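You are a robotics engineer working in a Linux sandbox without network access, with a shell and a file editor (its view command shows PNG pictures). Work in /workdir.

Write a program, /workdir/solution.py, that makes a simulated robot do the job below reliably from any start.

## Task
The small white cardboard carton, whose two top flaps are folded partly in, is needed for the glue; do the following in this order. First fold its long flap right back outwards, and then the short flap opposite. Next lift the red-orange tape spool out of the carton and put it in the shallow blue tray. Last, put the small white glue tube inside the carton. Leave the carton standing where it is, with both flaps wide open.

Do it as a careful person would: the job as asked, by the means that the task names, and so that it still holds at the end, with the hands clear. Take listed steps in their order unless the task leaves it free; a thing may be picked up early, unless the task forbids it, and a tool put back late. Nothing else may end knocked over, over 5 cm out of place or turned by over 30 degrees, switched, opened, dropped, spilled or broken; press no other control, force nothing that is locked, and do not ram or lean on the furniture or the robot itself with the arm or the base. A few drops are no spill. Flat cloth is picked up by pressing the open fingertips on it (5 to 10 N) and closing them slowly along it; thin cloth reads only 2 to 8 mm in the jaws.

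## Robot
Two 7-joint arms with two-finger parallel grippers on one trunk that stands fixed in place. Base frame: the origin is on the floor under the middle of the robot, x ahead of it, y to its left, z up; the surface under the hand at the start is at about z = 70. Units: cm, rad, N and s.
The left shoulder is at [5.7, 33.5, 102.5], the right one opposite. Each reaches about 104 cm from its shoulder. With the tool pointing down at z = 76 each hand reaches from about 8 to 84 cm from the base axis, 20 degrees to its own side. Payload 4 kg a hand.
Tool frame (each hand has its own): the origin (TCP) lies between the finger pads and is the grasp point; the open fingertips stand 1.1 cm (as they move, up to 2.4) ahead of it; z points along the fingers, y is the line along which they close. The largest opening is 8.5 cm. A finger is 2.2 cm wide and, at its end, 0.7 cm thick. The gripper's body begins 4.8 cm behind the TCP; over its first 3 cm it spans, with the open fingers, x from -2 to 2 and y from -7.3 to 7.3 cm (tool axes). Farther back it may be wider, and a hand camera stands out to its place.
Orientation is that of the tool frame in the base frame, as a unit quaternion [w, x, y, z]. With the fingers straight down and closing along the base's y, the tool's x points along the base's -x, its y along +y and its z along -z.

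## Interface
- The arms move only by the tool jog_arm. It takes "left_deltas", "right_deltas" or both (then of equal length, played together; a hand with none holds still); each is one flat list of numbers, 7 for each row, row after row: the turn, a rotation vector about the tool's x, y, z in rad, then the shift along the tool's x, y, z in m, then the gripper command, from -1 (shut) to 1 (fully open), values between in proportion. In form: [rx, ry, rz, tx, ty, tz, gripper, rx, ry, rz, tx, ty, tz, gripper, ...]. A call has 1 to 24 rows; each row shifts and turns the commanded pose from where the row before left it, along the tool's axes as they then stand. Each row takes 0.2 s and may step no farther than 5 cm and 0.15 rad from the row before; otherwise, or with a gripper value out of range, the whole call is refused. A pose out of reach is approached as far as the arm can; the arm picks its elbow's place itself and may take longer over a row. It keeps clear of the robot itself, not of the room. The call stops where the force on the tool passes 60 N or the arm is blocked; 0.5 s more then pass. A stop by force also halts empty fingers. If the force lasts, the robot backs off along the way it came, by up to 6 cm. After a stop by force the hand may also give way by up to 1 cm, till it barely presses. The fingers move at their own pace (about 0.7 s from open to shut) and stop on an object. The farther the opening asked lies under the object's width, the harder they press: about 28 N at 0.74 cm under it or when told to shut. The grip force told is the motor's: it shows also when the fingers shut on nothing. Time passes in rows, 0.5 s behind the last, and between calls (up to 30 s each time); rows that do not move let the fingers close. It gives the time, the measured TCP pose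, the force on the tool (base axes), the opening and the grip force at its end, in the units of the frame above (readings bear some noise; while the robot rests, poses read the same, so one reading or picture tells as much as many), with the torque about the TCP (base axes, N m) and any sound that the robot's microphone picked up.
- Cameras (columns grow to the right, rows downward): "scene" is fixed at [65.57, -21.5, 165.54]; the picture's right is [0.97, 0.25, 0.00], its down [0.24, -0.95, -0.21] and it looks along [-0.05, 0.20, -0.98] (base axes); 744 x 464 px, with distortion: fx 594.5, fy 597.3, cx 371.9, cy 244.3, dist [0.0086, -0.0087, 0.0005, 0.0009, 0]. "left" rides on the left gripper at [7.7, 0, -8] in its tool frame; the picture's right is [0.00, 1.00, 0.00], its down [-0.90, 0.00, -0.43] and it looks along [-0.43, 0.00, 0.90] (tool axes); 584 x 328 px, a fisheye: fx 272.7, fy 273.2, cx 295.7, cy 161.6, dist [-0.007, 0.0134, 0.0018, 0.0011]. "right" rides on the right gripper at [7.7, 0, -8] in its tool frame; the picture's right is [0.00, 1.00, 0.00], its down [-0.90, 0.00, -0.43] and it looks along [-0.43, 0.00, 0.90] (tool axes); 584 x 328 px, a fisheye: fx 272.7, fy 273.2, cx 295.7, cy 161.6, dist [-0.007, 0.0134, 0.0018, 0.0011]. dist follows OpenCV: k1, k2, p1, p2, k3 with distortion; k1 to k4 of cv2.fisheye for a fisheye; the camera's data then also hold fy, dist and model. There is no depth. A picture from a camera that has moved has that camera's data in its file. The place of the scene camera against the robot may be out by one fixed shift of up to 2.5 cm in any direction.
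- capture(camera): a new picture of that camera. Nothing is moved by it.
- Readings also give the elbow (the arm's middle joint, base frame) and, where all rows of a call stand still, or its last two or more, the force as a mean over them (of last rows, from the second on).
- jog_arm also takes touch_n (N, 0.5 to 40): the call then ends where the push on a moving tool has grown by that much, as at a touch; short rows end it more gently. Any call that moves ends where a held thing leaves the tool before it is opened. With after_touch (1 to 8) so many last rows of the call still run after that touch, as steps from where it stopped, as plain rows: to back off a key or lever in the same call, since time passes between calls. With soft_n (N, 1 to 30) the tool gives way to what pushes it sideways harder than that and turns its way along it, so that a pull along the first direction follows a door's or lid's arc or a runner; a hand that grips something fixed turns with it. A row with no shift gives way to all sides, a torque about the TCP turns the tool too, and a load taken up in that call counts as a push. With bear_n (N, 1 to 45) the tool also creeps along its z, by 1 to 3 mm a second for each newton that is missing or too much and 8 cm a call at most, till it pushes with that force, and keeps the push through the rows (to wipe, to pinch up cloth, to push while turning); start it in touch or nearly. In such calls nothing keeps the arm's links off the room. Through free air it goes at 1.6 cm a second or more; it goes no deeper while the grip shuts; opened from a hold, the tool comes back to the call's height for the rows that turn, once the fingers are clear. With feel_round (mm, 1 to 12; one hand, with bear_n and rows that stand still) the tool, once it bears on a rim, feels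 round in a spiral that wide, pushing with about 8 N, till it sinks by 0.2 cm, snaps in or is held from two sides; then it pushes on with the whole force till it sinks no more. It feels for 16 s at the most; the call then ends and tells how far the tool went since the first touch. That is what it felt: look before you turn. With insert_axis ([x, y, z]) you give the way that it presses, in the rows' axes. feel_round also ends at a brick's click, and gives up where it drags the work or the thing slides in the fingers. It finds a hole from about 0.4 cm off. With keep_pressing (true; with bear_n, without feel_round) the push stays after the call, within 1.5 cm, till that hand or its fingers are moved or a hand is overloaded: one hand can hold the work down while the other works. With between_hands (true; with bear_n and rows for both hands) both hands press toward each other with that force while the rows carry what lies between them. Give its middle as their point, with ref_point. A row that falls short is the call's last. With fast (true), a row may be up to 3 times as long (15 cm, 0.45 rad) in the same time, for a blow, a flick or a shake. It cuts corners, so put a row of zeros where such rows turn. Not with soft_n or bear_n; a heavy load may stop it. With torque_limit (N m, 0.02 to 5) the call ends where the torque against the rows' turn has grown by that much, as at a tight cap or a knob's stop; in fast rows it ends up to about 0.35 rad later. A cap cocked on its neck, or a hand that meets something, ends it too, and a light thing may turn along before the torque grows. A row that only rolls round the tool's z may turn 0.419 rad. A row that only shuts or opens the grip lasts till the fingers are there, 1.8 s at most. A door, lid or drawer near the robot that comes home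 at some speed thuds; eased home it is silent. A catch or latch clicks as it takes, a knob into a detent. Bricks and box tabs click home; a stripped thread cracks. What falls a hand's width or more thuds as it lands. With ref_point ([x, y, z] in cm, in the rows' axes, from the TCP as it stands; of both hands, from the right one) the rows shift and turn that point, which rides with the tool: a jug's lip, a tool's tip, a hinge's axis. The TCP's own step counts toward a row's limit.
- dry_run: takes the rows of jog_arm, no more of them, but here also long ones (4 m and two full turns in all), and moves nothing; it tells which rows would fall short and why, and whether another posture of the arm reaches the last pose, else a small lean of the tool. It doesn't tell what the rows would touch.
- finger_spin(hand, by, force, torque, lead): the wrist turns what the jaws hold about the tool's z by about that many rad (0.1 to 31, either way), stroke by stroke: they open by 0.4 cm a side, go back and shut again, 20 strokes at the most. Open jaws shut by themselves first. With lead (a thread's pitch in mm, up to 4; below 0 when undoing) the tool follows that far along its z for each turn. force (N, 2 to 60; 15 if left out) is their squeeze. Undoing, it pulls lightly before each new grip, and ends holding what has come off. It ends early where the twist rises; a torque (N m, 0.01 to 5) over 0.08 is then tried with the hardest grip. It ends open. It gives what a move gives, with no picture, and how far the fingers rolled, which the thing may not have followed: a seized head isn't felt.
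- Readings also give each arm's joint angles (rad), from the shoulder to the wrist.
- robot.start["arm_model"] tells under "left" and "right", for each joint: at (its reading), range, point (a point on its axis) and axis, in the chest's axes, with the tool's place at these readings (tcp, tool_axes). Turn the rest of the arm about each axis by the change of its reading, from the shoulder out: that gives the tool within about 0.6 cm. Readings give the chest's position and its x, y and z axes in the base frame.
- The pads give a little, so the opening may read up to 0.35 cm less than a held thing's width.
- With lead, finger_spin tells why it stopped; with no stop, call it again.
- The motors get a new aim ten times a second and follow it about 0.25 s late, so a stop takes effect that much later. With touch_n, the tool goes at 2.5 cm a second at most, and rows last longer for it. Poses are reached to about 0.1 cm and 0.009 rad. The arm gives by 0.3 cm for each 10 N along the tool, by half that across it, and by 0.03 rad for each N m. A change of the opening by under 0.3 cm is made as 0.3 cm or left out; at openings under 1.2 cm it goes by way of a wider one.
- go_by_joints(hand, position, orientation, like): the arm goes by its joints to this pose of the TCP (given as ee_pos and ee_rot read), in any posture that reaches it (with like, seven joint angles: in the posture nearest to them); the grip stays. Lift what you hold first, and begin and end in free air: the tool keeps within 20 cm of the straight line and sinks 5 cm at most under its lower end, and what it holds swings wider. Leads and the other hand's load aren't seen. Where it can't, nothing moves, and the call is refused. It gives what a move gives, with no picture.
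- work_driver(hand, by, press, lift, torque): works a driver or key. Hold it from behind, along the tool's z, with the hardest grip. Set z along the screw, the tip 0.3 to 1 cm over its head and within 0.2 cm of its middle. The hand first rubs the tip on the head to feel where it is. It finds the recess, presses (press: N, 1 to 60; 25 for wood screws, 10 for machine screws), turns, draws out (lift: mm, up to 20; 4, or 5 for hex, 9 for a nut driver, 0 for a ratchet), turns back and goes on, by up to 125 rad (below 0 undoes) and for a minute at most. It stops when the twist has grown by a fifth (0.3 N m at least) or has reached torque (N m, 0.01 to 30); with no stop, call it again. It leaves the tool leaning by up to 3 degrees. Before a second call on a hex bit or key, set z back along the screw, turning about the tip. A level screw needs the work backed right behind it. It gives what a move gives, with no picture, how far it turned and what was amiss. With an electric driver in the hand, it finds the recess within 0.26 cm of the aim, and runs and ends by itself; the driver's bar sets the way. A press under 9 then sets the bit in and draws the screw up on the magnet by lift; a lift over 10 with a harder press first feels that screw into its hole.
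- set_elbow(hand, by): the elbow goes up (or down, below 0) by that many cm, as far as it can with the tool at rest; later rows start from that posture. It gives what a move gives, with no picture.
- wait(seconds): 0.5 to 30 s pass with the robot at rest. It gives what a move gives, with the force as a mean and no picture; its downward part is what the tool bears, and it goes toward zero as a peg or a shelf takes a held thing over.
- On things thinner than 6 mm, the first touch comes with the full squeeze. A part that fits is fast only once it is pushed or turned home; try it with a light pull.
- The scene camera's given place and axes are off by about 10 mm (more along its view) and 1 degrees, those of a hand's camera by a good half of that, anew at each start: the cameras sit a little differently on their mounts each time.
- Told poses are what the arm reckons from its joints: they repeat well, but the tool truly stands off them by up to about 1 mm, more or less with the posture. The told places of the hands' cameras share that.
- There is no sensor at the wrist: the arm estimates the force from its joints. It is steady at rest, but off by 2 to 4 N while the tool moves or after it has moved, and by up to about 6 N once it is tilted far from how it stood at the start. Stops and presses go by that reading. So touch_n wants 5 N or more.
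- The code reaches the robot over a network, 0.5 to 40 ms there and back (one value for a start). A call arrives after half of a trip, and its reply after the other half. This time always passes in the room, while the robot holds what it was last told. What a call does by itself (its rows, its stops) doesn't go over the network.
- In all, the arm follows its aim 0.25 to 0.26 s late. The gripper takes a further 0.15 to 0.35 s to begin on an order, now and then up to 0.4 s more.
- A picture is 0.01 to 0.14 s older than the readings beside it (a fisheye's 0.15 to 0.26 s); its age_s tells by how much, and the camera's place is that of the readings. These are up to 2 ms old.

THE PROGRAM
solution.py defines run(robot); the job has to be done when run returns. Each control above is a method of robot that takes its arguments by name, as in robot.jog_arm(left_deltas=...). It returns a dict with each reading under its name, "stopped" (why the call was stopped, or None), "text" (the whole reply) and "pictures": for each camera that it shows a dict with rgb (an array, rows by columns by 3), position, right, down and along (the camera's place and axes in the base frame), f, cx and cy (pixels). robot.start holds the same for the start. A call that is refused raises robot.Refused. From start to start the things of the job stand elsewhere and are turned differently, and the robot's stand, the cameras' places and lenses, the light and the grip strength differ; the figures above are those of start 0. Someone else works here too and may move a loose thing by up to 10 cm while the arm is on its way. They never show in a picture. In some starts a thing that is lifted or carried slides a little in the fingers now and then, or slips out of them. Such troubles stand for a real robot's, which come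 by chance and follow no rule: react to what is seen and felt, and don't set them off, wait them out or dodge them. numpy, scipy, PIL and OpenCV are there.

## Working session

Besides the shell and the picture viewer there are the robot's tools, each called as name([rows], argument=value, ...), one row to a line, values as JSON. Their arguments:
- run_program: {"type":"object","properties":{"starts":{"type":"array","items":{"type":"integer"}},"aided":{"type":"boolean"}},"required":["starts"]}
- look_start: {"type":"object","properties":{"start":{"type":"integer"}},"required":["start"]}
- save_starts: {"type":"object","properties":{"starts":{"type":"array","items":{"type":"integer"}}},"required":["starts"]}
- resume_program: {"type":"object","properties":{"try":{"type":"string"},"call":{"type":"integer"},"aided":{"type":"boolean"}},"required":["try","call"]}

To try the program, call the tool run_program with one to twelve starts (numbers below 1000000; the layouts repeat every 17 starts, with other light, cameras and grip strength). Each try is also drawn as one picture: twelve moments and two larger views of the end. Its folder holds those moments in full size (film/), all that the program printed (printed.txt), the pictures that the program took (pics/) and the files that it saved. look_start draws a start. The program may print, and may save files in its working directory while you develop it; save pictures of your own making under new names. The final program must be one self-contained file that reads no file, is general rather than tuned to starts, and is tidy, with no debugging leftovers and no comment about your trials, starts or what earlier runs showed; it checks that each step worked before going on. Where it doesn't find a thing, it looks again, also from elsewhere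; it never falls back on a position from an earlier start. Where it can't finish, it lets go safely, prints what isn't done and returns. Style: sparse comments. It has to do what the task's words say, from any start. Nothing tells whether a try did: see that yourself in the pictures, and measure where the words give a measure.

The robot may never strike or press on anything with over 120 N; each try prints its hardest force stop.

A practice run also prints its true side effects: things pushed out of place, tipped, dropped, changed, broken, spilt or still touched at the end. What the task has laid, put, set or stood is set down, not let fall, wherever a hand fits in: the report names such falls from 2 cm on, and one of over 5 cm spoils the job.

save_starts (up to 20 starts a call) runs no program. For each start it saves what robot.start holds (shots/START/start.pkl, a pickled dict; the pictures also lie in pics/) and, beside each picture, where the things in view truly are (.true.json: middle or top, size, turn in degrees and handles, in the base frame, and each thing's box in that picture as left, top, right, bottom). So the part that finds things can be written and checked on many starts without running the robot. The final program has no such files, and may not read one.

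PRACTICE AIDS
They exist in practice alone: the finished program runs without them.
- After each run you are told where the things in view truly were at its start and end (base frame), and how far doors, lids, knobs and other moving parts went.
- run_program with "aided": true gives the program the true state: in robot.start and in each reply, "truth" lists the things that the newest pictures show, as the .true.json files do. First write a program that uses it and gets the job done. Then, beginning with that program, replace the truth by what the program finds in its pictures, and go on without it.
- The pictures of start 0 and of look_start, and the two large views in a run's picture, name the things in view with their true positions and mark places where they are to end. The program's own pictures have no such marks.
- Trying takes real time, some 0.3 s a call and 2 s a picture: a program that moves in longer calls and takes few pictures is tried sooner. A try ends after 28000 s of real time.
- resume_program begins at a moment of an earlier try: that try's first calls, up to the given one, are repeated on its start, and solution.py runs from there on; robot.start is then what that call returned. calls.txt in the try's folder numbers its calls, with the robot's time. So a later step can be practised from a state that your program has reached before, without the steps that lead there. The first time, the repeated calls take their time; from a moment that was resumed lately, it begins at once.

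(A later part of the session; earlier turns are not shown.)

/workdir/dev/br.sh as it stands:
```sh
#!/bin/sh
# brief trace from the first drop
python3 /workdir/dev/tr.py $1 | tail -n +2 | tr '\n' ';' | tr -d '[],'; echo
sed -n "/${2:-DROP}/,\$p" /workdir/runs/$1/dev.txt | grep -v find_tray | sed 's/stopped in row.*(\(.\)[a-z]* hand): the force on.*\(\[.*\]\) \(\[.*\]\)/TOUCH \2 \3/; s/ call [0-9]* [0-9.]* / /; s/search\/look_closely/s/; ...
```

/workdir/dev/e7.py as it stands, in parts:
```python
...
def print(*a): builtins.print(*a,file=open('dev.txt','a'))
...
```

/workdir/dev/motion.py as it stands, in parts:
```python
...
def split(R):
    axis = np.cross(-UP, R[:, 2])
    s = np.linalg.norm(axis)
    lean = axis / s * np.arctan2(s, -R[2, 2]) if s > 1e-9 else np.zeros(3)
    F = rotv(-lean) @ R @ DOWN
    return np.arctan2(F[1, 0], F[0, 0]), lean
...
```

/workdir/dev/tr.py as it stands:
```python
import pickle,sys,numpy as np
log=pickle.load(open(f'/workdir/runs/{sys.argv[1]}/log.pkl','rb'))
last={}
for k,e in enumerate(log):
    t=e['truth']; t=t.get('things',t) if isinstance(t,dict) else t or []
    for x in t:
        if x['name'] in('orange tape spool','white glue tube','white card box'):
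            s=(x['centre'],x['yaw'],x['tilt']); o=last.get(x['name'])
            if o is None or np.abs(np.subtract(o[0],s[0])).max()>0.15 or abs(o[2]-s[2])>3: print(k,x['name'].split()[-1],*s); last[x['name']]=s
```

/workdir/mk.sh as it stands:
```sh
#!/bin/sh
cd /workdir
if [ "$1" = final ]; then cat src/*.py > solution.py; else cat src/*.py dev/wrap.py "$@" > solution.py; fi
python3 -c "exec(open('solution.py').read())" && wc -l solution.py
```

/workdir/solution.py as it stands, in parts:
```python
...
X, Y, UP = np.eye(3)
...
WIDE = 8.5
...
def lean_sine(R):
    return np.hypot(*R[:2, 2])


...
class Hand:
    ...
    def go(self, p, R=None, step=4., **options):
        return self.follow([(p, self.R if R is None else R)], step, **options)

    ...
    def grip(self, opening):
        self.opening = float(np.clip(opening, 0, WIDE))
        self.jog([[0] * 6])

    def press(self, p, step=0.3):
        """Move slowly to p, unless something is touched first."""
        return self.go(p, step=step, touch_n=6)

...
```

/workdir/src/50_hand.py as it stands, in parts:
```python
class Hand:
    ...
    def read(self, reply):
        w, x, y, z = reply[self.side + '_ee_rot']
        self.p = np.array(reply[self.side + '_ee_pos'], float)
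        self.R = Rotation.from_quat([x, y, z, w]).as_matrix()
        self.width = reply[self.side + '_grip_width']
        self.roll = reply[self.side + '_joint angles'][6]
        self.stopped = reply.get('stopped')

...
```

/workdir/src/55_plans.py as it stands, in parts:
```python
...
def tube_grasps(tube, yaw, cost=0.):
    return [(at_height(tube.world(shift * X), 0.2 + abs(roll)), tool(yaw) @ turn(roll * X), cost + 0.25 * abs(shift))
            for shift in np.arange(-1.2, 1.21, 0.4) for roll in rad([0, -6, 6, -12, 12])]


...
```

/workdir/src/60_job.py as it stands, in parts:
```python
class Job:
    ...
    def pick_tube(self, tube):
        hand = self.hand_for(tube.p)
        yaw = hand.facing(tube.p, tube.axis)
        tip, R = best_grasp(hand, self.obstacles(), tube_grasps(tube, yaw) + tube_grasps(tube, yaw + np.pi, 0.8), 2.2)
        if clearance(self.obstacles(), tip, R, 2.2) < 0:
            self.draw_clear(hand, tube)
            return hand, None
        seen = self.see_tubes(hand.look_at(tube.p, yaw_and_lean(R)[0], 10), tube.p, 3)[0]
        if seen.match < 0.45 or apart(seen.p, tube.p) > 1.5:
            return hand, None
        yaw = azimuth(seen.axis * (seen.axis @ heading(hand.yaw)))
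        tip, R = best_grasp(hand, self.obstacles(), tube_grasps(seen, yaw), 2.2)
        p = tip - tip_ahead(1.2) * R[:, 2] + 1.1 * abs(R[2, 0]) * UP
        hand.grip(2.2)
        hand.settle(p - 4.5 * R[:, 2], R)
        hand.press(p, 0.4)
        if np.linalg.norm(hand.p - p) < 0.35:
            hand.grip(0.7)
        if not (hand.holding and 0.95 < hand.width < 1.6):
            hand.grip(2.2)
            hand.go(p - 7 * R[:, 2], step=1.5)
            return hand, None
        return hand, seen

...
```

View /workdir/v/a.png

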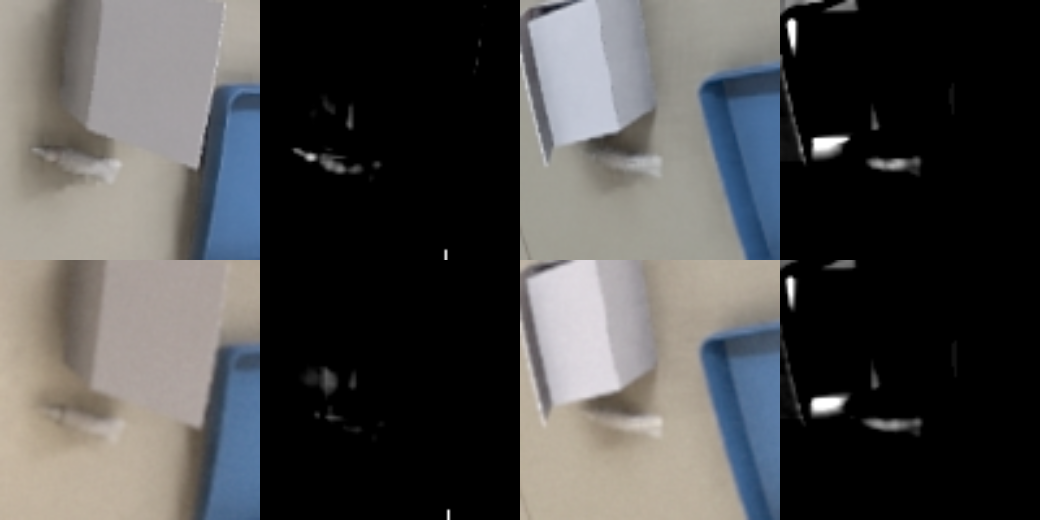

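run_program(starts=[126,129,130,131,132,133,134,135,136,137,138,139])

```text
start 126: the program ran to its end; ended at 191 s after 123 calls; force stops 0; side effects: none; picture: runs/028_start126/film.png
truly, at the start (base frame, cm): white box lid middle [73.0, 5.7, 76.8], turned to 125.0 degrees (shut 175.0, open 0.0); white box flap middle [73.0, 3.6, 75.9], turned to -125.0 degrees (shut -170.0, open 0.0); orange tape spool middle [73.0, 5.0, 71.4], turned -90.0 degrees; board tray top [65.6, -12.0, 70.2], turned 95.0 degrees; white glue tube middle [66.1, 6.2, 70.5], turned 74.0 degrees; white card box middle [73.0, 5.0, 72.1], turned 0.0 degrees; blue board tray middle [65.6, -12.0, 71.2], turned 95.0 degrees
truly, at the end (base frame, cm): white box lid middle [72.9, 10.5, 74.3], turned to 2.1 degrees (shut 175.0, open 0.0); white box flap middle [73.0, 0.4, 74.3], turned to -3.5 degrees (shut -170.0, open 0.0); orange tape spool middle [65.4, -12.1, 71.5], turned -161.0 degrees; board tray top [65.6, -12.0, 70.2], turned 95.0 degrees; white glue tube middle [72.9, 4.9, 70.6], turned -180.0 degrees; white card box middle [73.0, 4.9, 72.1], turned 0.0 degrees; grey scrap tray middle [56.3, -60.2, 71.2], turned -90.0 degrees; steel alcohol dish middle [68.2, -55.2, 71.6], turned -90.0 degrees; sponge middle [68.0, -65.8, 71.6]; blue phone cover middle [57.5, -74.5, 71.1], turned 0.0 degrees; blue donor phone middle [57.5, -74.5, 70.6], turned 0.0 degrees
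truly, parts that move: white box lid turns from 175 (shut) to 0 (open) degrees: 125 at the start, 2.1 to 125 on the way, 2.1 at the end; white box flap turns from -170 (shut) to 0 (open) degrees: -125 at the start, -125 to -3.5 on the way, -3.5 at the end; pliers handle turns from 0 (shut) to 38 (open) degrees: 0 at the start, 0 to 0 on the way, 0 at the end; foil tape tail turns from 0 (shut) to 100 (open) degrees: -0.2 at the start, -0.2 to -0.2 on the way, -0.2 at the end; foil tape tail turns from 0 (shut) to 100 (open) degrees: -0.2 at the start, -0.2 to -0.2 on the way, -0.2 at the end; foil tape tail turns from 0 (shut) to 100 (open) degrees: 0.2 at the start, 0.2 to 0.2 on the way, 0.2 at the end; curved tweezers arm turns from 0 (shut) to 4 (open) degrees: -0 at the start, -0 to -0 on the way, -0 at the end
The job is done.

start 129: the program ran to its end; ended at 136 s after 88 calls; force stops 0; side effects: none; picture: runs/028_start129/film.png
truly, at the start (base frame, cm): white box lid middle [73.0, 0.7, 76.8], turned to 125.0 degrees (shut 175.0, open 0.0); white box flap middle [73.0, -1.4, 75.9], turned to -125.0 degrees (shut -170.0, open 0.0); orange tape spool middle [73.0, 0.0, 71.4], turned -90.0 degrees; board tray top [65.7, -31.3, 70.2], turned 131.0 degrees; white glue tube middle [62.6, 6.4, 70.5], turned -134.0 degrees; white card box middle [73.0, 0.0, 72.1], turned 0.0 degrees; blue board tray middle [65.7, -31.3, 71.2], turned 131.0 degrees
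truly, at the end (base frame, cm): white box lid middle [73.1, 5.6, 74.3], turned to 2.9 degrees (shut 175.0, open 0.0); white box flap middle [73.1, -4.5, 74.3], turned to -4.1 degrees (shut -170.0, open 0.0); orange tape spool middle [65.5, -31.5, 71.5], turned -180.0 degrees; board tray top [65.7, -31.3, 70.2], turned 131.0 degrees; white glue tube middle [73.1, -0.1, 70.6], turned 179.0 degrees; white card box middle [73.1, 0.0, 72.1], turned 0.0 degrees; blue board tray middle [65.7, -31.3, 71.2], turned 131.0 degrees; grey scrap tray middle [56.3, -65.2, 71.2], turned -90.0 degrees; steel alcohol dish middle [68.2, -60.2, 71.6], turned -90.0 degrees
truly, parts that move: white box lid turns from 175 (shut) to 0 (open) degrees: 125 at the start, 2.9 to 125 on the way, 2.9 at the end; white box flap turns from -170 (shut) to 0 (open) degrees: -125 at the start, -125 to -4.1 on the way, -4.1 at the end; curved tweezers arm turns from 0 (shut) to 4 (open) degrees: -0 at the start, -0 to -0 on the way, -0 at the end
The job is done.

start 130: the program ran to its end; ended at 130 s after 89 calls; force stops 0; side effects: none; picture: runs/028_start130/film.png
truly, at the start (base frame, cm): white box lid middle [68.0, 0.7, 76.8], turned to 125.0 degrees (shut 175.0, open 0.0); white box flap middle [68.0, -1.4, 75.9], turned to -125.0 degrees (shut -170.0, open 0.0); orange tape spool middle [68.0, 0.0, 71.4], turned -90.0 degrees; board tray top [61.9, -19.1, 70.2], turned -63.0 degrees; white glue tube middle [67.2, 23.7, 70.5], turned -59.0 degrees; white card box middle [68.0, 0.0, 72.1], turned 0.0 degrees; blue board tray middle [61.9, -19.1, 71.2], turned -63.0 degrees
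truly, at the end (base frame, cm): white box lid middle [68.0, 5.6, 74.3], turned to 3.2 degrees (shut 175.0, open 0.0); white box flap middle [68.0, -4.5, 74.2], turned to -1.3 degrees (shut -170.0, open 0.0); orange tape spool middle [61.7, -19.1, 71.5], turned -90.0 degrees; board tray top [61.9, -19.1, 70.2], turned -63.0 degrees; white glue tube middle [67.8, -0.1, 70.6], turned 2.0 degrees; white card box middle [68.0, 0.0, 72.1], turned 0.0 degrees; grey scrap tray middle [51.3, -65.2, 71.2], turned -90.0 degrees; steel alcohol dish middle [63.2, -60.2, 71.6], turned -90.0 degrees; blue board tray middle [61.9, -19.1, 71.2], turned -63.0 degrees; empty red can middle [76.6, 45.4, 76.8], turned -132.0 degrees; sponge middle [63.0, -70.8, 71.6]
truly, parts that move: white box lid turns from 175 (shut) to 0 (open) degrees: 125 at the start, 3.2 to 125 on the way, 3.2 at the end; white box flap turns from -170 (shut) to 0 (open) degrees: -125 at the start, -125 to -1.3 on the way, -1.3 at the end; pliers handle turns from 0 (shut) to 38 (open) degrees: 0 at the start, 0 to 0 on the way, 0 at the end; foil tape tail turns from 0 (shut) to 100 (open) degrees: -0.2 at the start, -0.2 to -0.2 on the way, -0.2 at the end; foil tape tail turns from 0 (shut) to 100 (open) degrees: -0.2 at the start, -0.2 to -0.2 on the way, -0.2 at the end; foil tape tail turns from 0 (shut) to 100 (open) degrees: 0.2 at the start, 0.2 to 0.2 on the way, 0.2 at the end; curved tweezers arm turns from 0 (shut) to 4 (open) degrees: -0 at the start, -0 to -0 on the way, -0 at the end
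The job is done.

start 131: the program ran to its end; ended at 170 s after 109 calls; force stops 0; side effects: none; picture: runs/028_start131/film.png
truly, at the start (base frame, cm): white box lid middle [73.0, -4.3, 76.8], turned to 125.0 degrees (shut 175.0, open 0.0); white box flap middle [73.0, -6.4, 75.9], turned to -125.0 degrees (shut -170.0, open 0.0); orange tape spool middle [73.0, -5.0, 71.4], turned -90.0 degrees; board tray top [61.7, -48.3, 70.2], turned -71.0 degrees; white glue tube middle [67.4, 7.0, 70.5], turned 15.0 degrees; white card box middle [73.0, -5.0, 72.1], turned 0.0 degrees; blue board tray middle [61.7, -48.3, 71.2], turned -71.0 degrees; empty red can middle [81.6, 40.4, 76.8], turned -132.0 degrees
truly, at the end (base frame, cm): white box lid middle [73.0, 0.6, 74.2], turned to 1.1 degrees (shut 175.0, open 0.0); white box flap middle [73.0, -9.6, 74.2], turned to -1.4 degrees (shut -170.0, open 0.0); orange tape spool middle [62.0, -49.1, 71.5], turned -90.0 degrees; board tray top [61.7, -48.3, 70.2], turned -71.0 degrees; white glue tube middle [73.1, -5.1, 70.6], turned 175.0 degrees; white card box middle [73.0, -5.1, 72.1], turned 0.0 degrees; blue board tray middle [61.7, -48.3, 71.2], turned -71.0 degrees; grey scrap tray middle [56.3, -70.2, 71.2], turned -90.0 degrees; steel alcohol dish middle [68.2, -65.2, 71.6], turned -90.0 degrees
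truly, parts that move: white box lid turns from 175 (shut) to 0 (open) degrees: 125 at the start, 1.1 to 125 on the way, 1.1 at the end; white box flap turns from -170 (shut) to 0 (open) degrees: -125 at the start, -125 to -1.4 on the way, -1.4 at the end; pliers handle turns from 0 (shut) to 38 (open) degrees: 0 at the start, 0 to 0 on the way, 0 at the end; near board catch slides from 0 (shut) to 1 (open) mm: -0 at the start, -0 to -0 on the way, -0 at the end; foil tape tail turns from 0 (shut) to 100 (open) degrees: -0.2 at the start, -0.2 to -0.2 on the way, -0.2 at the end; curved tweezers arm turns from 0 (shut) to 4 (open) degrees: -0 at the start, -0 to -0 on the way, -0 at the end
The job is done.

start 132: the program ran to its end; ended at 134 s after 86 calls; force stops 0; side effects: none; picture: runs/028_start132/film.png
truly, at the start (base frame, cm): white box lid middle [78.0, 5.7, 76.8], turned to 125.0 degrees (shut 175.0, open 0.0); white box flap middle [78.0, 3.6, 75.9], turned to -125.0 degrees (shut -170.0, open 0.0); orange tape spool middle [78.0, 5.0, 71.4], turned -90.0 degrees; board tray top [77.5, -15.7, 70.2], turned 97.0 degrees; white glue tube middle [69.5, 22.2, 70.5], turned -62.0 degrees; white card box middle [78.0, 5.0, 72.1], turned 0.0 degrees; blue board tray middle [77.5, -15.7, 71.2], turned 97.0 degrees
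truly, at the end (base frame, cm): white box lid middle [78.0, 10.7, 74.2], turned to 1.7 degrees (shut 175.0, open 0.0); white box flap middle [78.1, 0.5, 74.2], turned to -2.4 degrees (shut -170.0, open 0.0); orange tape spool middle [77.5, -15.4, 71.5], turned -34.0 degrees; board tray top [77.5, -15.7, 70.2], turned 97.0 degrees; white glue tube middle [78.0, 5.1, 70.6], turned 0.0 degrees; white card box middle [78.1, 5.1, 72.1], turned 0.0 degrees; grey scrap tray middle [61.3, -60.2, 71.2], turned -90.0 degrees; steel alcohol dish middle [73.2, -55.2, 71.6], turned -90.0 degrees
truly, parts that move: white box lid turns from 175 (shut) to 0 (open) degrees: 125 at the start, 1.7 to 125 on the way, 1.7 at the end; white box flap turns from -170 (shut) to 0 (open) degrees: -125 at the start, -125 to -2.4 on the way, -2.4 at the end; near board catch slides from 0 (shut) to 1 (open) mm: -0 at the start, -0 to -0 on the way, -0 at the end; pliers handle turns from 0 (shut) to 38 (open) degrees: 0 at the start, 0 to 0 on the way, 0 at the end
The job is done.

start 133: the program ran to its end; ended at 194 s after 131 calls; force stops 0; side effects: none; picture: runs/028_start133/film.png
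truly, at the start (base frame, cm): white box lid middle [73.0, -4.3, 76.8], turned to 125.0 degrees (shut 175.0, open 0.0); white box flap middle [73.0, -6.4, 75.9], turned to -125.0 degrees (shut -170.0, open 0.0); orange tape spool middle [73.0, -5.0, 71.4], turned -90.0 degrees; board tray top [59.9, -42.7, 70.2], turned -48.0 degrees; white glue tube middle [57.9, 20.5, 70.5], turned -38.0 degrees; white card box middle [73.0, -5.0, 72.1], turned 0.0 degrees; blue board tray middle [59.9, -42.7, 71.2], turned -48.0 degrees; empty red can middle [81.6, 40.4, 76.8], turned -132.0 degrees
truly, at the end (base frame, cm): white box lid middle [73.0, 0.6, 74.3], turned to 3.0 degrees (shut 175.0, open 0.0); white box flap middle [72.9, -9.5, 74.2], turned to -2.6 degrees (shut -170.0, open 0.0); orange tape spool middle [59.9, -43.1, 71.5], turned -75.0 degrees; board tray top [59.8, -43.0, 70.2], turned -47.0 degrees; white glue tube middle [73.0, -4.9, 70.6], turned -1.0 degrees; white card box middle [72.9, -5.0, 72.1], turned 0.0 degrees; blue board tray middle [59.8, -43.0, 71.2], turned -47.0 degrees; grey scrap tray middle [56.3, -70.2, 71.2], turned -90.0 degrees; steel alcohol dish middle [68.2, -65.2, 71.6], turned -90.0 degrees
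truly, parts that move: white box lid turns from 175 (shut) to 0 (open) degrees: 125 at the start, 3 to 125 on the way, 3 at the end; white box flap turns from -170 (shut) to 0 (open) degrees: -125 at the start, -125 to -2.6 on the way, -2.6 at the end; pliers handle turns from 0 (shut) to 38 (open) degrees: 0 at the start, 0 to 0 on the way, 0 at the end; near board catch slides from 0 (shut) to 1 (open) mm: -0 at the start, -0 to -0 on the way, -0 at the end; foil tape tail turns from 0 (shut) to 100 (open) degrees: -0.2 at the start, -0.2 to -0.2 on the way, -0.2 at the end
The job is done.

start 134: the program ran to its end; ended at 148 s after 97 calls; force stops 1, the hardest at 60 N; side effects: none; picture: runs/028_start134/film.png
truly, at the start (base frame, cm): white box lid middle [73.0, -4.3, 76.8], turned to 125.0 degrees (shut 175.0, open 0.0); white box flap middle [73.0, -6.4, 75.9], turned to -125.0 degrees (shut -170.0, open 0.0); orange tape spool middle [73.0, -5.0, 71.4], turned -90.0 degrees; board tray top [59.7, -35.9, 70.2], turned -176.0 degrees; white glue tube middle [58.8, 15.5, 70.5], turned 176.0 degrees; white card box middle [73.0, -5.0, 72.1], turned 0.0 degrees; blue board tray middle [59.7, -35.9, 71.2], turned -176.0 degrees; empty red can middle [81.6, 40.4, 76.8], turned -132.0 degrees
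truly, at the end (base frame, cm): white box lid middle [73.0, 0.6, 74.2], turned to 0.3 degrees (shut 175.0, open 0.0); white box flap middle [72.9, -9.6, 74.2], turned to -2.2 degrees (shut -170.0, open 0.0); orange tape spool middle [59.4, -35.2, 71.5], turned -91.0 degrees; board tray top [59.7, -35.9, 70.2], turned -176.0 degrees; white glue tube middle [73.2, -5.1, 70.6], turned 180.0 degrees; white card box middle [73.0, -5.1, 72.1], turned -1.0 degrees; blue board tray middle [59.7, -35.9, 71.2], turned -176.0 degrees; grey scrap tray middle [56.3, -70.2, 71.2], turned -90.0 degrees; steel alcohol dish middle [68.2, -65.2, 71.6], turned -90.0 degrees
truly, parts that move: white box lid turns from 175 (shut) to 0 (open) degrees: 125 at the start, 0.3 to 125 on the way, 0.3 at the end; white box flap turns from -170 (shut) to 0 (open) degrees: -125 at the start, -125 to -2.2 on the way, -2.2 at the end
The job is done.

start 135: the program ran to its end; ended at 131 s after 89 calls; force stops 0; side effects: none; picture: runs/028_start135/film.png
truly, at the start (base frame, cm): white box lid middle [68.0, -4.3, 76.8], turned to 125.0 degrees (shut 175.0, open 0.0); white box flap middle [68.0, -6.4, 75.9], turned to -125.0 degrees (shut -170.0, open 0.0); orange tape spool middle [68.0, -5.0, 71.4], turned -90.0 degrees; board tray top [52.7, -38.1, 70.2], turned -142.0 degrees; white glue tube middle [54.8, 36.7, 70.5], turned 91.0 degrees; white card box middle [68.0, -5.0, 72.1], turned 0.0 degrees; blue board tray middle [52.7, -38.1, 71.2], turned -142.0 degrees; empty red can middle [76.6, 40.4, 76.8], turned -132.0 degrees
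truly, at the end (base frame, cm): white box lid middle [68.1, 0.6, 74.3], turned to 2.7 degrees (shut 175.0, open 0.0); white box flap middle [68.0, -9.6, 74.2], turned to -1.9 degrees (shut -170.0, open 0.0); orange tape spool middle [52.6, -38.2, 71.5], turned -90.0 degrees; board tray top [52.7, -38.1, 70.2], turned -142.0 degrees; white glue tube middle [67.9, -5.1, 70.6], turned 179.0 degrees; white card box middle [68.1, -5.1, 72.1], turned 0.0 degrees; blue board tray middle [52.7, -38.1, 71.2], turned -142.0 degrees; grey scrap tray middle [51.3, -70.2, 71.2], turned -90.0 degrees; empty red can middle [76.6, 40.4, 76.8], turned -132.0 degrees; steel alcohol dish middle [63.2, -65.2, 71.6], turned -90.0 degrees
truly, parts that move: white box lid turns from 175 (shut) to 0 (open) degrees: 125 at the start, 2.7 to 125 on the way, 2.7 at the end; white box flap turns from -170 (shut) to 0 (open) degrees: -125 at the start, -125 to -1.9 on the way, -1.9 at the end
The job is done.

start 136: the program ran to its end; ended at 134 s after 85 calls; force stops 0; side effects: none; picture: runs/028_start136/film.png
truly, at the start (base frame, cm): white box lid middle [73.0, -4.3, 76.8], turned to 125.0 degrees (shut 175.0, open 0.0); white box flap middle [73.0, -6.4, 75.9], turned to -125.0 degrees (shut -170.0, open 0.0); orange tape spool middle [73.0, -5.0, 71.4], turned -90.0 degrees; board tray top [71.9, -19.3, 70.2], turned 15.0 degrees; white glue tube middle [66.3, 31.3, 70.5], turned -103.0 degrees; white card box middle [73.0, -5.0, 72.1], turned 0.0 degrees; empty red can middle [81.6, 40.4, 76.8], turned -132.0 degrees; blue board tray middle [71.9, -19.3, 71.2], turned 15.0 degrees; white backlight panel middle [91.7, 27.6, 71.3], turned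 -128.0 degrees; small ivory phone shell middle [92.9, 25.1, 70.9], turned -95.0 degrees
truly, at the end (base frame, cm): white box lid middle [73.0, 0.6, 74.2], turned to 1.1 degrees (shut 175.0, open 0.0); white box flap middle [73.0, -9.6, 74.2], turned to -2.5 degrees (shut -170.0, open 0.0); orange tape spool middle [72.0, -19.8, 71.5], turned -90.0 degrees; board tray top [71.9, -19.3, 70.2], turned 15.0 degrees; white glue tube middle [73.1, -5.0, 70.6], turned 179.0 degrees; white card box middle [73.0, -5.0, 72.1], turned 0.0 degrees; grey scrap tray middle [56.3, -70.2, 71.2], turned -90.0 degrees; steel alcohol dish middle [68.2, -65.2, 71.6], turned -90.0 degrees
truly, parts that move: white box lid turns from 175 (shut) to 0 (open) degrees: 125 at the start, 1.1 to 125 on the way, 1.1 at the end; white box flap turns from -170 (shut) to 0 (open) degrees: -125 at the start, -125 to -2.5 on the way, -2.5 at the end
The job is done.

start 137: the program ran to its end; ended at 133 s after 83 calls; force stops 0; side effects: none; picture: runs/028_start137/film.png
truly, at the start (base frame, cm): white box lid middle [78.0, 5.7, 76.8], turned to 125.0 degrees (shut 175.0, open 0.0); white box flap middle [78.0, 3.6, 75.9], turned to -125.0 degrees (shut -170.0, open 0.0); orange tape spool middle [78.0, 5.0, 71.4], turned -90.0 degrees; board tray top [62.6, -37.2, 70.2], turned -67.0 degrees; white glue tube middle [68.4, 20.6, 70.5], turned 166.0 degrees; white card box middle [78.0, 5.0, 72.1], turned 0.0 degrees; blue board tray middle [62.6, -37.2, 71.2], turned -67.0 degrees
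truly, at the end (base frame, cm): white box lid middle [78.1, 10.7, 74.3], turned to 2.1 degrees (shut 175.0, open 0.0); white box flap middle [78.1, 0.5, 74.3], turned to -3.2 degrees (shut -170.0, open 0.0); orange tape spool middle [61.5, -34.4, 71.5], turned -51.0 degrees; board tray top [62.6, -37.2, 70.2], turned -67.0 degrees; white glue tube middle [78.4, 4.9, 70.6], turned -179.0 degrees; white card box middle [78.1, 5.0, 72.1], turned 0.0 degrees; blue board tray middle [62.6, -37.2, 71.2], turned -67.0 degrees; grey scrap tray middle [61.3, -60.2, 71.2], turned -90.0 degrees; steel alcohol dish middle [73.2, -55.2, 71.6], turned -90.0 degrees
truly, parts that move: white box lid turns from 175 (shut) to 0 (open) degrees: 125 at the start, 2.1 to 125 on the way, 2.1 at the end; white box flap turns from -170 (shut) to 0 (open) degrees: -125 at the start, -125 to -3.2 on the way, -3.2 at the end
The job is done.

start 138: the program ran to its end; ended at 128 s after 82 calls; force stops 0; side effects: none; picture: runs/028_start138/film.png
truly, at the start (base frame, cm): white box lid middle [73.0, -4.3, 76.8], turned to 125.0 degrees (shut 175.0, open 0.0); white box flap middle [73.0, -6.4, 75.9], turned to -125.0 degrees (shut -170.0, open 0.0); orange tape spool middle [73.0, -5.0, 71.4], turned -90.0 degrees; board tray top [73.2, -33.8, 70.2], turned 113.0 degrees; white glue tube middle [57.3, 21.2, 70.5], turned -19.0 degrees; white card box middle [73.0, -5.0, 72.1], turned 0.0 degrees; blue board tray middle [73.2, -33.8, 71.2], turned 113.0 degrees
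truly, at the end (base frame, cm): white box lid middle [73.0, 0.6, 74.2], turned to 0.5 degrees (shut 175.0, open 0.0); white box flap middle [73.0, -9.5, 74.2], turned to -1.2 degrees (shut -170.0, open 0.0); orange tape spool middle [73.4, -34.0, 71.5], turned -90.0 degrees; board tray top [73.2, -33.8, 70.2], turned 113.0 degrees; white glue tube middle [73.0, -5.2, 70.6], turned -2.0 degrees; white card box middle [73.0, -5.0, 72.1], turned 0.0 degrees; grey scrap tray middle [56.3, -70.2, 71.2], turned -90.0 degrees; blue board tray middle [73.2, -33.8, 71.2], turned 113.0 degrees; steel alcohol dish middle [68.2, -65.2, 71.6], turned -90.0 degrees
truly, parts that move: white box lid turns from 175 (shut) to 0 (open) degrees: 125 at the start, 0.5 to 125 on the way, 0.5 at the end; white box flap turns from -170 (shut) to 0 (open) degrees: -125 at the start, -125 to -1.2 on the way, -1.2 at the end; pliers handle turns from 0 (shut) to 38 (open) degrees: 0 at the start, 0 to 0 on the way, 0 at the end; near board catch slides from 0 (shut) to 1 (open) mm: -0 at the start, -0 to -0 on the way, -0 at the end; foil tape tail turns from 0 (shut) to 100 (open) degrees: -0.2 at the start, -0.2 to -0.2 on the way, -0.2 at the end; foil tape tail turns from 0 (shut) to 100 (open) degrees: -0.2 at the start, -0.2 to -0.2 on the way, -0.2 at the end; foil tape tail turns from 0 (shut) to 100 (open) degrees: 0.2 at the start, 0.2 to 0.2 on the way, 0.2 at the end; far board catch slides from 0 (shut) to 1 (open) mm: -0 at the start, -0 to -0 on the way, -0 at the end
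The job is done.

start 139: the program ran to its end; ended at 138 s after 86 calls; force stops 0; side effects: none; picture: runs/028_start139/film.png
truly, at the start (base frame, cm): white box lid middle [73.0, 0.7, 76.8], turned to 125.0 degrees (shut 175.0, open 0.0); white box flap middle [73.0, -1.4, 75.9], turned to -125.0 degrees (shut -170.0, open 0.0); board tray top [70.4, -19.2, 70.2], turned -171.0 degrees; white glue tube middle [73.1, 27.2, 70.5], turned 59.0 degrees; white card box middle [73.0, 0.0, 72.1], turned 0.0 degrees; blue board tray middle [70.4, -19.2, 71.2], turned -171.0 degrees; empty red can middle [81.6, 45.4, 76.8], turned -132.0 degrees; white backlight panel middle [91.7, 32.6, 71.3], turned -128.0 degrees; small ivory phone shell middle [92.9, 30.1, 70.9], turned -95.0 degrees
truly, at the end (base frame, cm): white box lid middle [73.0, 5.6, 74.2], turned to 1.9 degrees (shut 175.0, open 0.0); white box flap middle [73.1, -4.6, 74.2], turned to -0.6 degrees (shut -170.0, open 0.0); orange tape spool middle [70.4, -19.0, 71.5], turned -169.0 degrees; board tray top [70.4, -19.2, 70.2], turned -171.0 degrees; white glue tube middle [72.9, -0.2, 70.6], turned -1.0 degrees; white card box middle [73.0, 0.0, 72.1], turned 0.0 degrees; grey scrap tray middle [56.3, -65.2, 71.2], turned -90.0 degrees; steel alcohol dish middle [68.2, -60.2, 71.6], turned -90.0 degrees
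truly, parts that move: white box lid turns from 175 (shut) to 0 (open) degrees: 125 at the start, 1.9 to 125 on the way, 1.9 at the end; white box flap turns from -170 (shut) to 0 (open) degrees: -125 at the start, -125 to -0.6 on the way, -0.6 at the end; foil tape tail turns from 0 (shut) to 100 (open) degrees: -0.2 at the start, -0.2 to -0.2 on the way, -0.2 at the end
The job is done.
```

```bash
cd /workdir && for s in 134 133 131; do echo "== $s"; sh dev/br.sh 028_start$s "spool_from_carton" 48 | grep -v "^carton\|^$" | head -34; done; grep -n "60" runs/028_start134/calls.txt | head -5
```

```text
== 134
LOOK 7 right spool_from_carton [72.98 -4.95 79.67]
spool [72.98 -4.93 71.39] yaw 90 tilt 0 m 0.90
grip 3.85 -> 3.89 [73.02 -4.97 79.67] lean 0
grip 4.55 -> 4.59 [73.02 -4.98 75.13] lean 0
grip 3.6 -> 4.23 [72.93 -5. 73.45] lean 0
LOOK 8 right spool_to_tray [ 59.4 -34.95 78.85]
STOP call 49 spool_to_tray TOUCH [41.98 41.87 97.81] [ 59.5 -35.07 73.55]
grip 5.430000000000001 -> 5.49 [ 59.41 -35.16 73.54] lean 0
LOOK 9 right locate_spool/s [ 59.55 -34.99 85.97]
spool [ 59.41 -35.07 71.39] yaw 90 tilt 0 m 0.99
tubes [58.88 15.43 70.4 ] yaw 177 tilt 7 m 0.90 | [84.03 41.06 70.6 ] yaw -156 tilt 1 m 0.20
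tubes [59.42 15.85 70.6 ] yaw 166 tilt 1 m 0.93
LOOK 10 left locate_tube/search/look_for_tube [59.5 16. 86.88]
tubes [58.88 15.43 70.39] yaw 175 tilt 7 m 0.97
LOOK 11 left pick_tube [58.91 15.3 80.38]
tubes [58.8 15.42 70.38] yaw 176 tilt 7 m 1.00
grip 2.2 -> 2.24 [58.91 15.29 80.38] lean 0
STOP call 66 pick_tube TOUCH [59.06 15.31 73.35] [ 42.05 -42. 98.02]
grip 0.7 -> 0.67 [59.06 15.31 73.35] lean 1
grip 2.2 -> 2.24 [58.93 15.29 73.13] lean 1
LOOK 12 left locate_tube/search/look_for_tube [58.95 15.41 86.98]
tubes [59.07 15.34 70.38] yaw 177 tilt 7 m 1.00
LOOK 13 left pick_tube [59.03 15.35 80.4 ]
tubes [59.02 15.32 70.38] yaw 177 tilt 7 m 1.00
grip 2.2 -> 2.21 [59.03 15.35 80.4 ] lean 0
grip 0.7 -> 1.2 [59.03 15.3 72.52] lean 0
LOOK 14 left tube_to_carton [72.68 -4.92 78.14]
grip 1.6 -> 1.6 [72.68 -5.1 73.15] lean 9
grip 0.5 -> 0.39 [72.73 -5.14 74.47] lean 9
LOOK 15 left tube_stowed/look_at_carton [71.53 -4.3 84.95]
tube_inside True
END 148.2 calls 97 looks 16
== 133
LOOK 7 right spool_from_carton [73.1 -4.99 79.68]
spool [73.04 -4.96 71.39] yaw 90 tilt 0 m 0.89
grip 3.85 -> 3.81 [73.1 -5. 79.67] lean 0
grip 4.55 -> 4.51 [73.07 -5.05 75.15] lean 0
grip 3.6 -> 4.25 [72.97 -5.08 73.33] lean 0
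STOP call 43 spool_to_tray/carry stopped in row 5 (right hand): the held thing left the tool; the commanded po
grip 3.6 -> 3.63 [ 64.08 -15.72 78.72] lean 0
LOOK 8 right locate_spool/s [ 64.21 -15.63 86.07]
spool [63.24 -9.6 71.36] yaw 90 tilt 0 m 1.00
LOOK 9 right stray_spool [63.28 -9.51 80.77]
spool [63.39 -9.59 71.36] yaw 90 tilt 0 m 0.87
grip 5.3 -> 5.33 [63.28 -9.51 80.77] lean 0
grip 3.6999999999999997 -> 4.33 [63.32 -9.59 73.32] lean 0
STOP call 59 spool_to_tray/carry stopped in row 10 (right hand): the held thing left the tool; the commanded p
grip 3.6999999999999997 -> 3.77 [ 61.26 -32.33 78.74] lean 0
LOOK 10 right locate_spool/s [ 61.35 -32.33 86.01]
spool [ 58.11 -27.81 71.39] yaw 90 tilt 0 m 0.93
LOOK 11 right stray_spool [ 58.16 -27.81 80.66]
spool [ 58.01 -27.75 71.36] yaw 90 tilt 0 m 0.97
grip 5.3 -> 5.33 [ 58.16 -27.81 80.67] lean 0
grip 3.6999999999999997 -> 4.4 [ 58.06 -27.75 73.38] lean 0
LOOK 12 right spool_to_tray [ 60.05 -42.97 78.89]
STOP call 77 spool_to_tray TOUCH [41.97 41.87 98.2 ] [ 60.11 -42.98 73.54]
grip 5.53 -> 5.51 [ 60.11 -42.98 73.54] lean 0
LOOK 13 right locate_spool/s [ 60.07 -42.99 85.99]
spool [ 60. -43.01 71.4 ] yaw 90 tilt 0 m 0.87
tubes [57.95 20.68 70.38] yaw -38 tilt 7 m 0.98 | [84.82 42.28 70.44] yaw 29 tilt 7 m 0.18
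tubes [58.18 21. 70.38] yaw -40 tilt 7 m 0.87
LOOK 14 left locate_tube/search/look_for_tube [58.05 20.83 87.02]
tubes [57.98 20.65 70.38] yaw -38 tilt 7 m 1.00
LOOK 15 left pick_tube [57.98 20.57 80.32]
tubes [57.97 20.68 70.38] yaw -38 tilt 7 m 0.91
grip 2.2 -> 2.26 [57.98 20.57 80.33] lean 0
grip 0.7 -> 1.18 [58.02 20.62 72.6 ] lean 0
== 131
LOOK 7 right spool_from_carton [73.01 -5. 79.69]
spool [73.02 -4.97 71.4 ] yaw 90 tilt 0 m 0.90
grip 3.85 -> 3.88 [73.01 -5.01 79.68] lean 0
grip 4.55 -> 4.6 [73.04 -5. 75.03] lean 0
grip 3.6 -> 4.24 [73.01 -5.09 73.49] lean 0
LOOK 8 right spool_to_tray [ 62.2 -49.13 78.99]
STOP call 47 spool_to_tray TOUCH [41.98 41.89 97.96] [ 62.03 -49.11 74.07]
grip 5.44 -> 5.48 [ 62.03 -49.11 74.07] lean 0
LOOK 9 right locate_spool/s [ 62.04 -48.93 85.93]
spool [ 62.01 -49.1 71.39] yaw 90 tilt 0 m 1.00
tubes [67.44 6.88 70.39] yaw 15 tilt 7 m 0.91 | [82.08 40.56 70.56] yaw 172 tilt 0 m 0.11
tubes [67.58 6.8 70.6 ] yaw 24 tilt 1 m 0.97
LOOK 10 left locate_tube/search/look_for_tube [67.56 6.8 86.95]
tubes [67.43 6.97 70.38] yaw 15 tilt 7 m 0.94
LOOK 11 left pick_tube [67.46 6.95 80.37]
tubes [67.41 6.97 70.38] yaw 14 tilt 7 m 0.89
grip 2.2 -> 2.24 [67.46 6.95 80.37] lean 0
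grip 0.7 -> 0.68 [67.39 6.98 72.5 ] lean 0
grip 2.2 -> 2.2 [67.39 6.97 72.5 ] lean 0
LOOK 12 left locate_tube/search/look_for_tube [67.4 6.94 86.93]
tubes [64.33 12.74 70.39] yaw 78 tilt 7 m 0.93
LOOK 13 left pick_tube [64.26 12.71 80.37]
tubes [64.33 12.72 70.38] yaw 77 tilt 7 m 0.89
grip 2.2 -> 2.2 [64.26 12.71 80.37] lean 0
grip 0.7 -> 1.16 [64.36 12.72 72.6 ] lean 0
STOP call 80 tube_to_carton/carry stopped in row 7 (left hand): the held thing left the tool; the commanded po
grip 0.7 -> 0.68 [64.85 5.25 78.02] lean 3
LOOK 14 left locate_tube/search/look_for_tube [64.98 5.27 86.97]
tubes [66.19 7.4 70.39] yaw 134 tilt 7 m 1.00
LOOK 15 left pick_tube [66.17 7.4 80.41]
tubes [66.14 7.42 70.38] yaw 134 tilt 7 m 1.00
grip 2.2 -> 2.2 [66.17 7.4 80.41] lean 0
grip 0.7 -> 1.12 [66.22 7.38 72.78] lean 0
LOOK 16 left tube_to_carton [72.83 -5.13 78.4 ]
38:38 60.5 s jog_arm
60:60 95.1 s jog_arm
```

```bash
cd /workdir && grep "STOP call 66" runs/028_start134/dev.txt; sed -n 60,70p runs/028_start134/calls.txt; cat runs/028_start134/printed.txt | head; grep -h "grip 0.7" runs/02[78]*/dev.txt | awk '{print $4,$(NF-2),$NF}' | tr -d ']' | sort -k2 | tr '\n' ';'
```

```text
   STOP call 66 stow_tube/pick_tube stopped in row 1 (left hand): the force on the tool passed its limit at 60 N (the readings [59.06 15.31 73.35] [ 42.05 -42.    98.02]
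60 95.1 s jog_arm
61 96.1 s wait
62 96.2 s capture
63 99.2 s jog_arm
64 100.5 s jog_arm
65 103.4 s jog_arm
66 105.2 s jog_arm
67 106.3 s jog_arm
68 107.8 s jog_arm
69 109.2 s jog_arm
70 110.2 s wait
The job is done.
0.64  0;0.67  0;0.68  0;1.16  0;1.18  0;1.21  0;1.12  6;1.15 72.45 0;1.2 72.46 0;0.82 72.52 0;1.2 72.52 0;1.15 72.53 0;1.19 72.53 0;1.2 72.53 0;1.19 72.54 0;1.18 72.55 0;1.18 72.55 0;1.2 72.56 0;1.21 72.56 0;1.19 72.58 0;1.19 72.59 0;1.15 72.63 0;1.19 72.63 0;1.12 72.65 0;1.24 72.65 0;1.19 72.66 0;1.22 72.66 0;1.12 72.69 6;1.11 72.76 0;1.12 72.76 0;1.12 72.78 0;0.67 73.35 1;0.68 78.02 3;0.72 78.23 5;0.7 78.73 8;
```

```bash
cd /workdir && for f in runs/01[234]*/dev.txt runs/02[78]*/dev.txt; do python3 - $f <<'E'
import sys,re
L=open(sys.argv[1]).read().split('\n')
for i,l in enumerate(L):
    m=re.match(r'\s+grip 0.7 -> ([\d.]+) \[(.*)\]',l)
    if m and float(m[1])<1 and float(m[2].split()[2])<75:
        b=[x for x in L[:i] if 'find_tubes' in x][-1]; a=[x for x in L[i:] if 'find_tubes' in x][0]
        print(sys.argv[1][5:17],l.strip(),'| before',b.split('|')[0][16:],'| after',a.split('|')[0][16:])
E
done; grep -l "passed its limit" runs/*/dev.txt
```

```text
013_start113 grip 0.7 -> 0.76 [67.26 23.62 72.6 ] lean 0 | before [67.26 23.62 70.45] yaw -60 tilt 5 m 1.00  | after [74.67 29.63 70.42] yaw -113 tilt 5 m 0.56 
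013_start115 grip 0.7 -> 0.67 [69.55 22.27 72.51] lean 1 | before [69.63 22.18 70.46] yaw -62 tilt 5 m 1.00  | after [78.17 25.78 70.46] yaw -17 tilt 5 m 0.85 
027_start119 grip 0.7 -> 0.67 [66.38 31.33 72.6 ] lean 0 | before [66.36 31.32 70.39] yaw -103 tilt 7 m 0.93 | after [59.91 36.42 70.56] yaw 168 tilt 0 m 0.98
027_start127 grip 0.7 -> 0.82 [52.01 22.73 72.52] lean 0 | before [51.99 22.72 70.39] yaw -29 tilt 7 m 1.00 | after [51.19 30.47 70.38] yaw 32 tilt 7 m 1.00
028_start131 grip 0.7 -> 0.68 [67.39  6.98 72.5 ] lean 0 | before [67.41  6.97 70.38] yaw 14 tilt 7 m 0.89 | after [64.33 12.74 70.39] yaw 78 tilt 7 m 0.93
028_start134 grip 0.7 -> 0.67 [59.06 15.31 73.35] lean 1 | before [58.8  15.42 70.38] yaw 176 tilt 7 m 1.00 | after [59.07 15.34 70.38] yaw 177 tilt 7 m 1.00
runs/028_start134/dev.txt
```

```bash
cd /workdir && cat > dev/t1.py <<'E'

def run(robot):
    h = Hand(robot, 'left'); print(h.p, h.width, robot.start['left_wrist_force'], np.degrees(lean_sine(h.R)))
    h.opening = 2.2
    p0 = h.p.copy()
    h.go(h.p + 0.08 * UP); print(h.p)
    r = robot.jog_arm(left_deltas=[0] * 6 + [2 * 0.7 / WIDE - 1]); print(r['text'][:400])
    h.read(r); h.grip(2.2); h.go(h.p + 3 * UP); h.go(h.p + 4 * Y); h.grip(0.7)
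    h.press(h.p - 3.6 * UP, 0.1); print('table', h.p, h.stopped)
    for k in range(4):
        h.go(h.p + 0.1 * UP); r = robot.wait(seconds=0.5); print(r['left_ee_pos'], r['left_wrist_force'])
E
cat src/*.py dev/t1.py > solution.py
```

```text
(no output)
```

resume_program(try="028_start134", call=65)

```text
start 134: the program ran to its end; ended at 125 s after 16 calls; force stops 0; side effects: none; picture: runs/029_start134/film.png
truly, at the start (base frame, cm): white box lid middle [73.0, -4.3, 76.8], turned to 125.0 degrees (shut 175.0, open 0.0); white box flap middle [73.0, -6.4, 75.9], turned to -125.0 degrees (shut -170.0, open 0.0); orange tape spool middle [73.0, -5.0, 71.4], turned -90.0 degrees; board tray top [59.7, -35.9, 70.2], turned -176.0 degrees; white glue tube middle [58.8, 15.5, 70.5], turned 176.0 degrees; white card box middle [73.0, -5.0, 72.1], turned 0.0 degrees; blue board tray middle [59.7, -35.9, 71.2], turned -176.0 degrees; empty red can middle [81.6, 40.4, 76.8], turned -132.0 degrees
truly, at the end (base frame, cm): white box lid middle [73.0, 0.6, 74.2], turned to 0.4 degrees (shut 175.0, open 0.0); white box flap middle [72.9, -9.6, 74.2], turned to -2.2 degrees (shut -170.0, open 0.0); orange tape spool middle [59.4, -35.2, 71.5], turned -91.0 degrees; board tray top [59.7, -35.9, 70.2], turned -176.0 degrees; white glue tube middle [58.8, 15.5, 70.5], turned 176.0 degrees; white card box middle [73.0, -5.1, 72.1], turned -1.0 degrees; empty red can middle [81.6, 40.4, 76.8], turned -132.0 degrees; blue board tray middle [59.7, -35.9, 71.2], turned -176.0 degrees; white backlight panel middle [91.7, 27.6, 71.3], turned -128.0 degrees; small ivory phone shell middle [92.9, 25.1, 70.9], turned -95.0 degrees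; white tablet back cover middle [93.1, 32.2, 70.7], turned -89.0 degrees; half-peeled display middle [94.2, 30.4, 71.2], turned -122.0 degrees; black phone back cover middle [95.9, 21.7, 70.2], turned -52.0 degrees; grey scrap tray middle [56.3, -70.2, 71.2], turned -90.0 degrees; steel alcohol dish middle [68.2, -65.2, 71.6], turned -90.0 degrees
truly, parts that move: white box lid turns from 175 (shut) to 0 (open) degrees: 125 at the start, 0.4 to 125 on the way, 0.4 at the end; white box flap turns from -170 (shut) to 0 (open) degrees: -125 at the start, -125 to -2.2 on the way, -2.2 at the end; straight tweezers arm turns from 0 (shut) to 4 (open) degrees: -0 at the start, -0 to -0 on the way, -0 at the end
[58.83 15.43 72.68] 2.24 [1.2, 0.2, 1.1] 0.3242012578217413
[58.8  15.4  72.75]
clock: 105.2
left_ee_pos: [58.8, 15.4, 72.75]
left_ee_rot: [-0.002, 0.999, -0.038, 0.003]
left_wrist_force: [1.3, 0.5, 0.7]
left_mean force: [1.31, 0.5, 0.63]
left_ft_torque: [0.07, 0.09, 0.13]
left_grip_width: 1.12
left_grip_force: 20.1
left_joint angles: [0.37, 0.951, 0.086, 1.449, -0.094, 0.742, -0.175]
left_elbow: [38.2, 21.1, 126.88]
right_ee_pos: [42.06, -42.0, 98.02]
right_ee_rot: [0.0, 0.7
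table [58.76 19.41 72.43] stopped in row 12 (left hand): the force on the tool changed by as much as was asked; the commanded pose now lies on the row's line, as far along as the tool got
[58.81, 19.47, 72.53] [-0.7, 0.5, 0.8]
[58.83, 19.48, 72.62] [-0.8, 0.5, 0.1]
[58.8, 19.46, 72.72] [-0.8, 0.6, 0.2]
[58.8, 19.47, 72.82] [-0.8, 0.3, 0.5]
```

```bash
cd /workdir && python3 - <<'E'
def sub(p,a,b):
    s=open(p).read(); assert s.count(a)==1,(p,a); open(p,'w').write(s.replace(a,b))
sub('src/55_plans.py',"0.2 + abs(roll))","0.15 + abs(roll))")
sub('src/60_job.py',"""        hand.press(p, 0.4)
""","""        if hand.press(p, 0.4):
            hand.go(p)
""")
E
./mk.sh
```

```text
1268 solution.py
```

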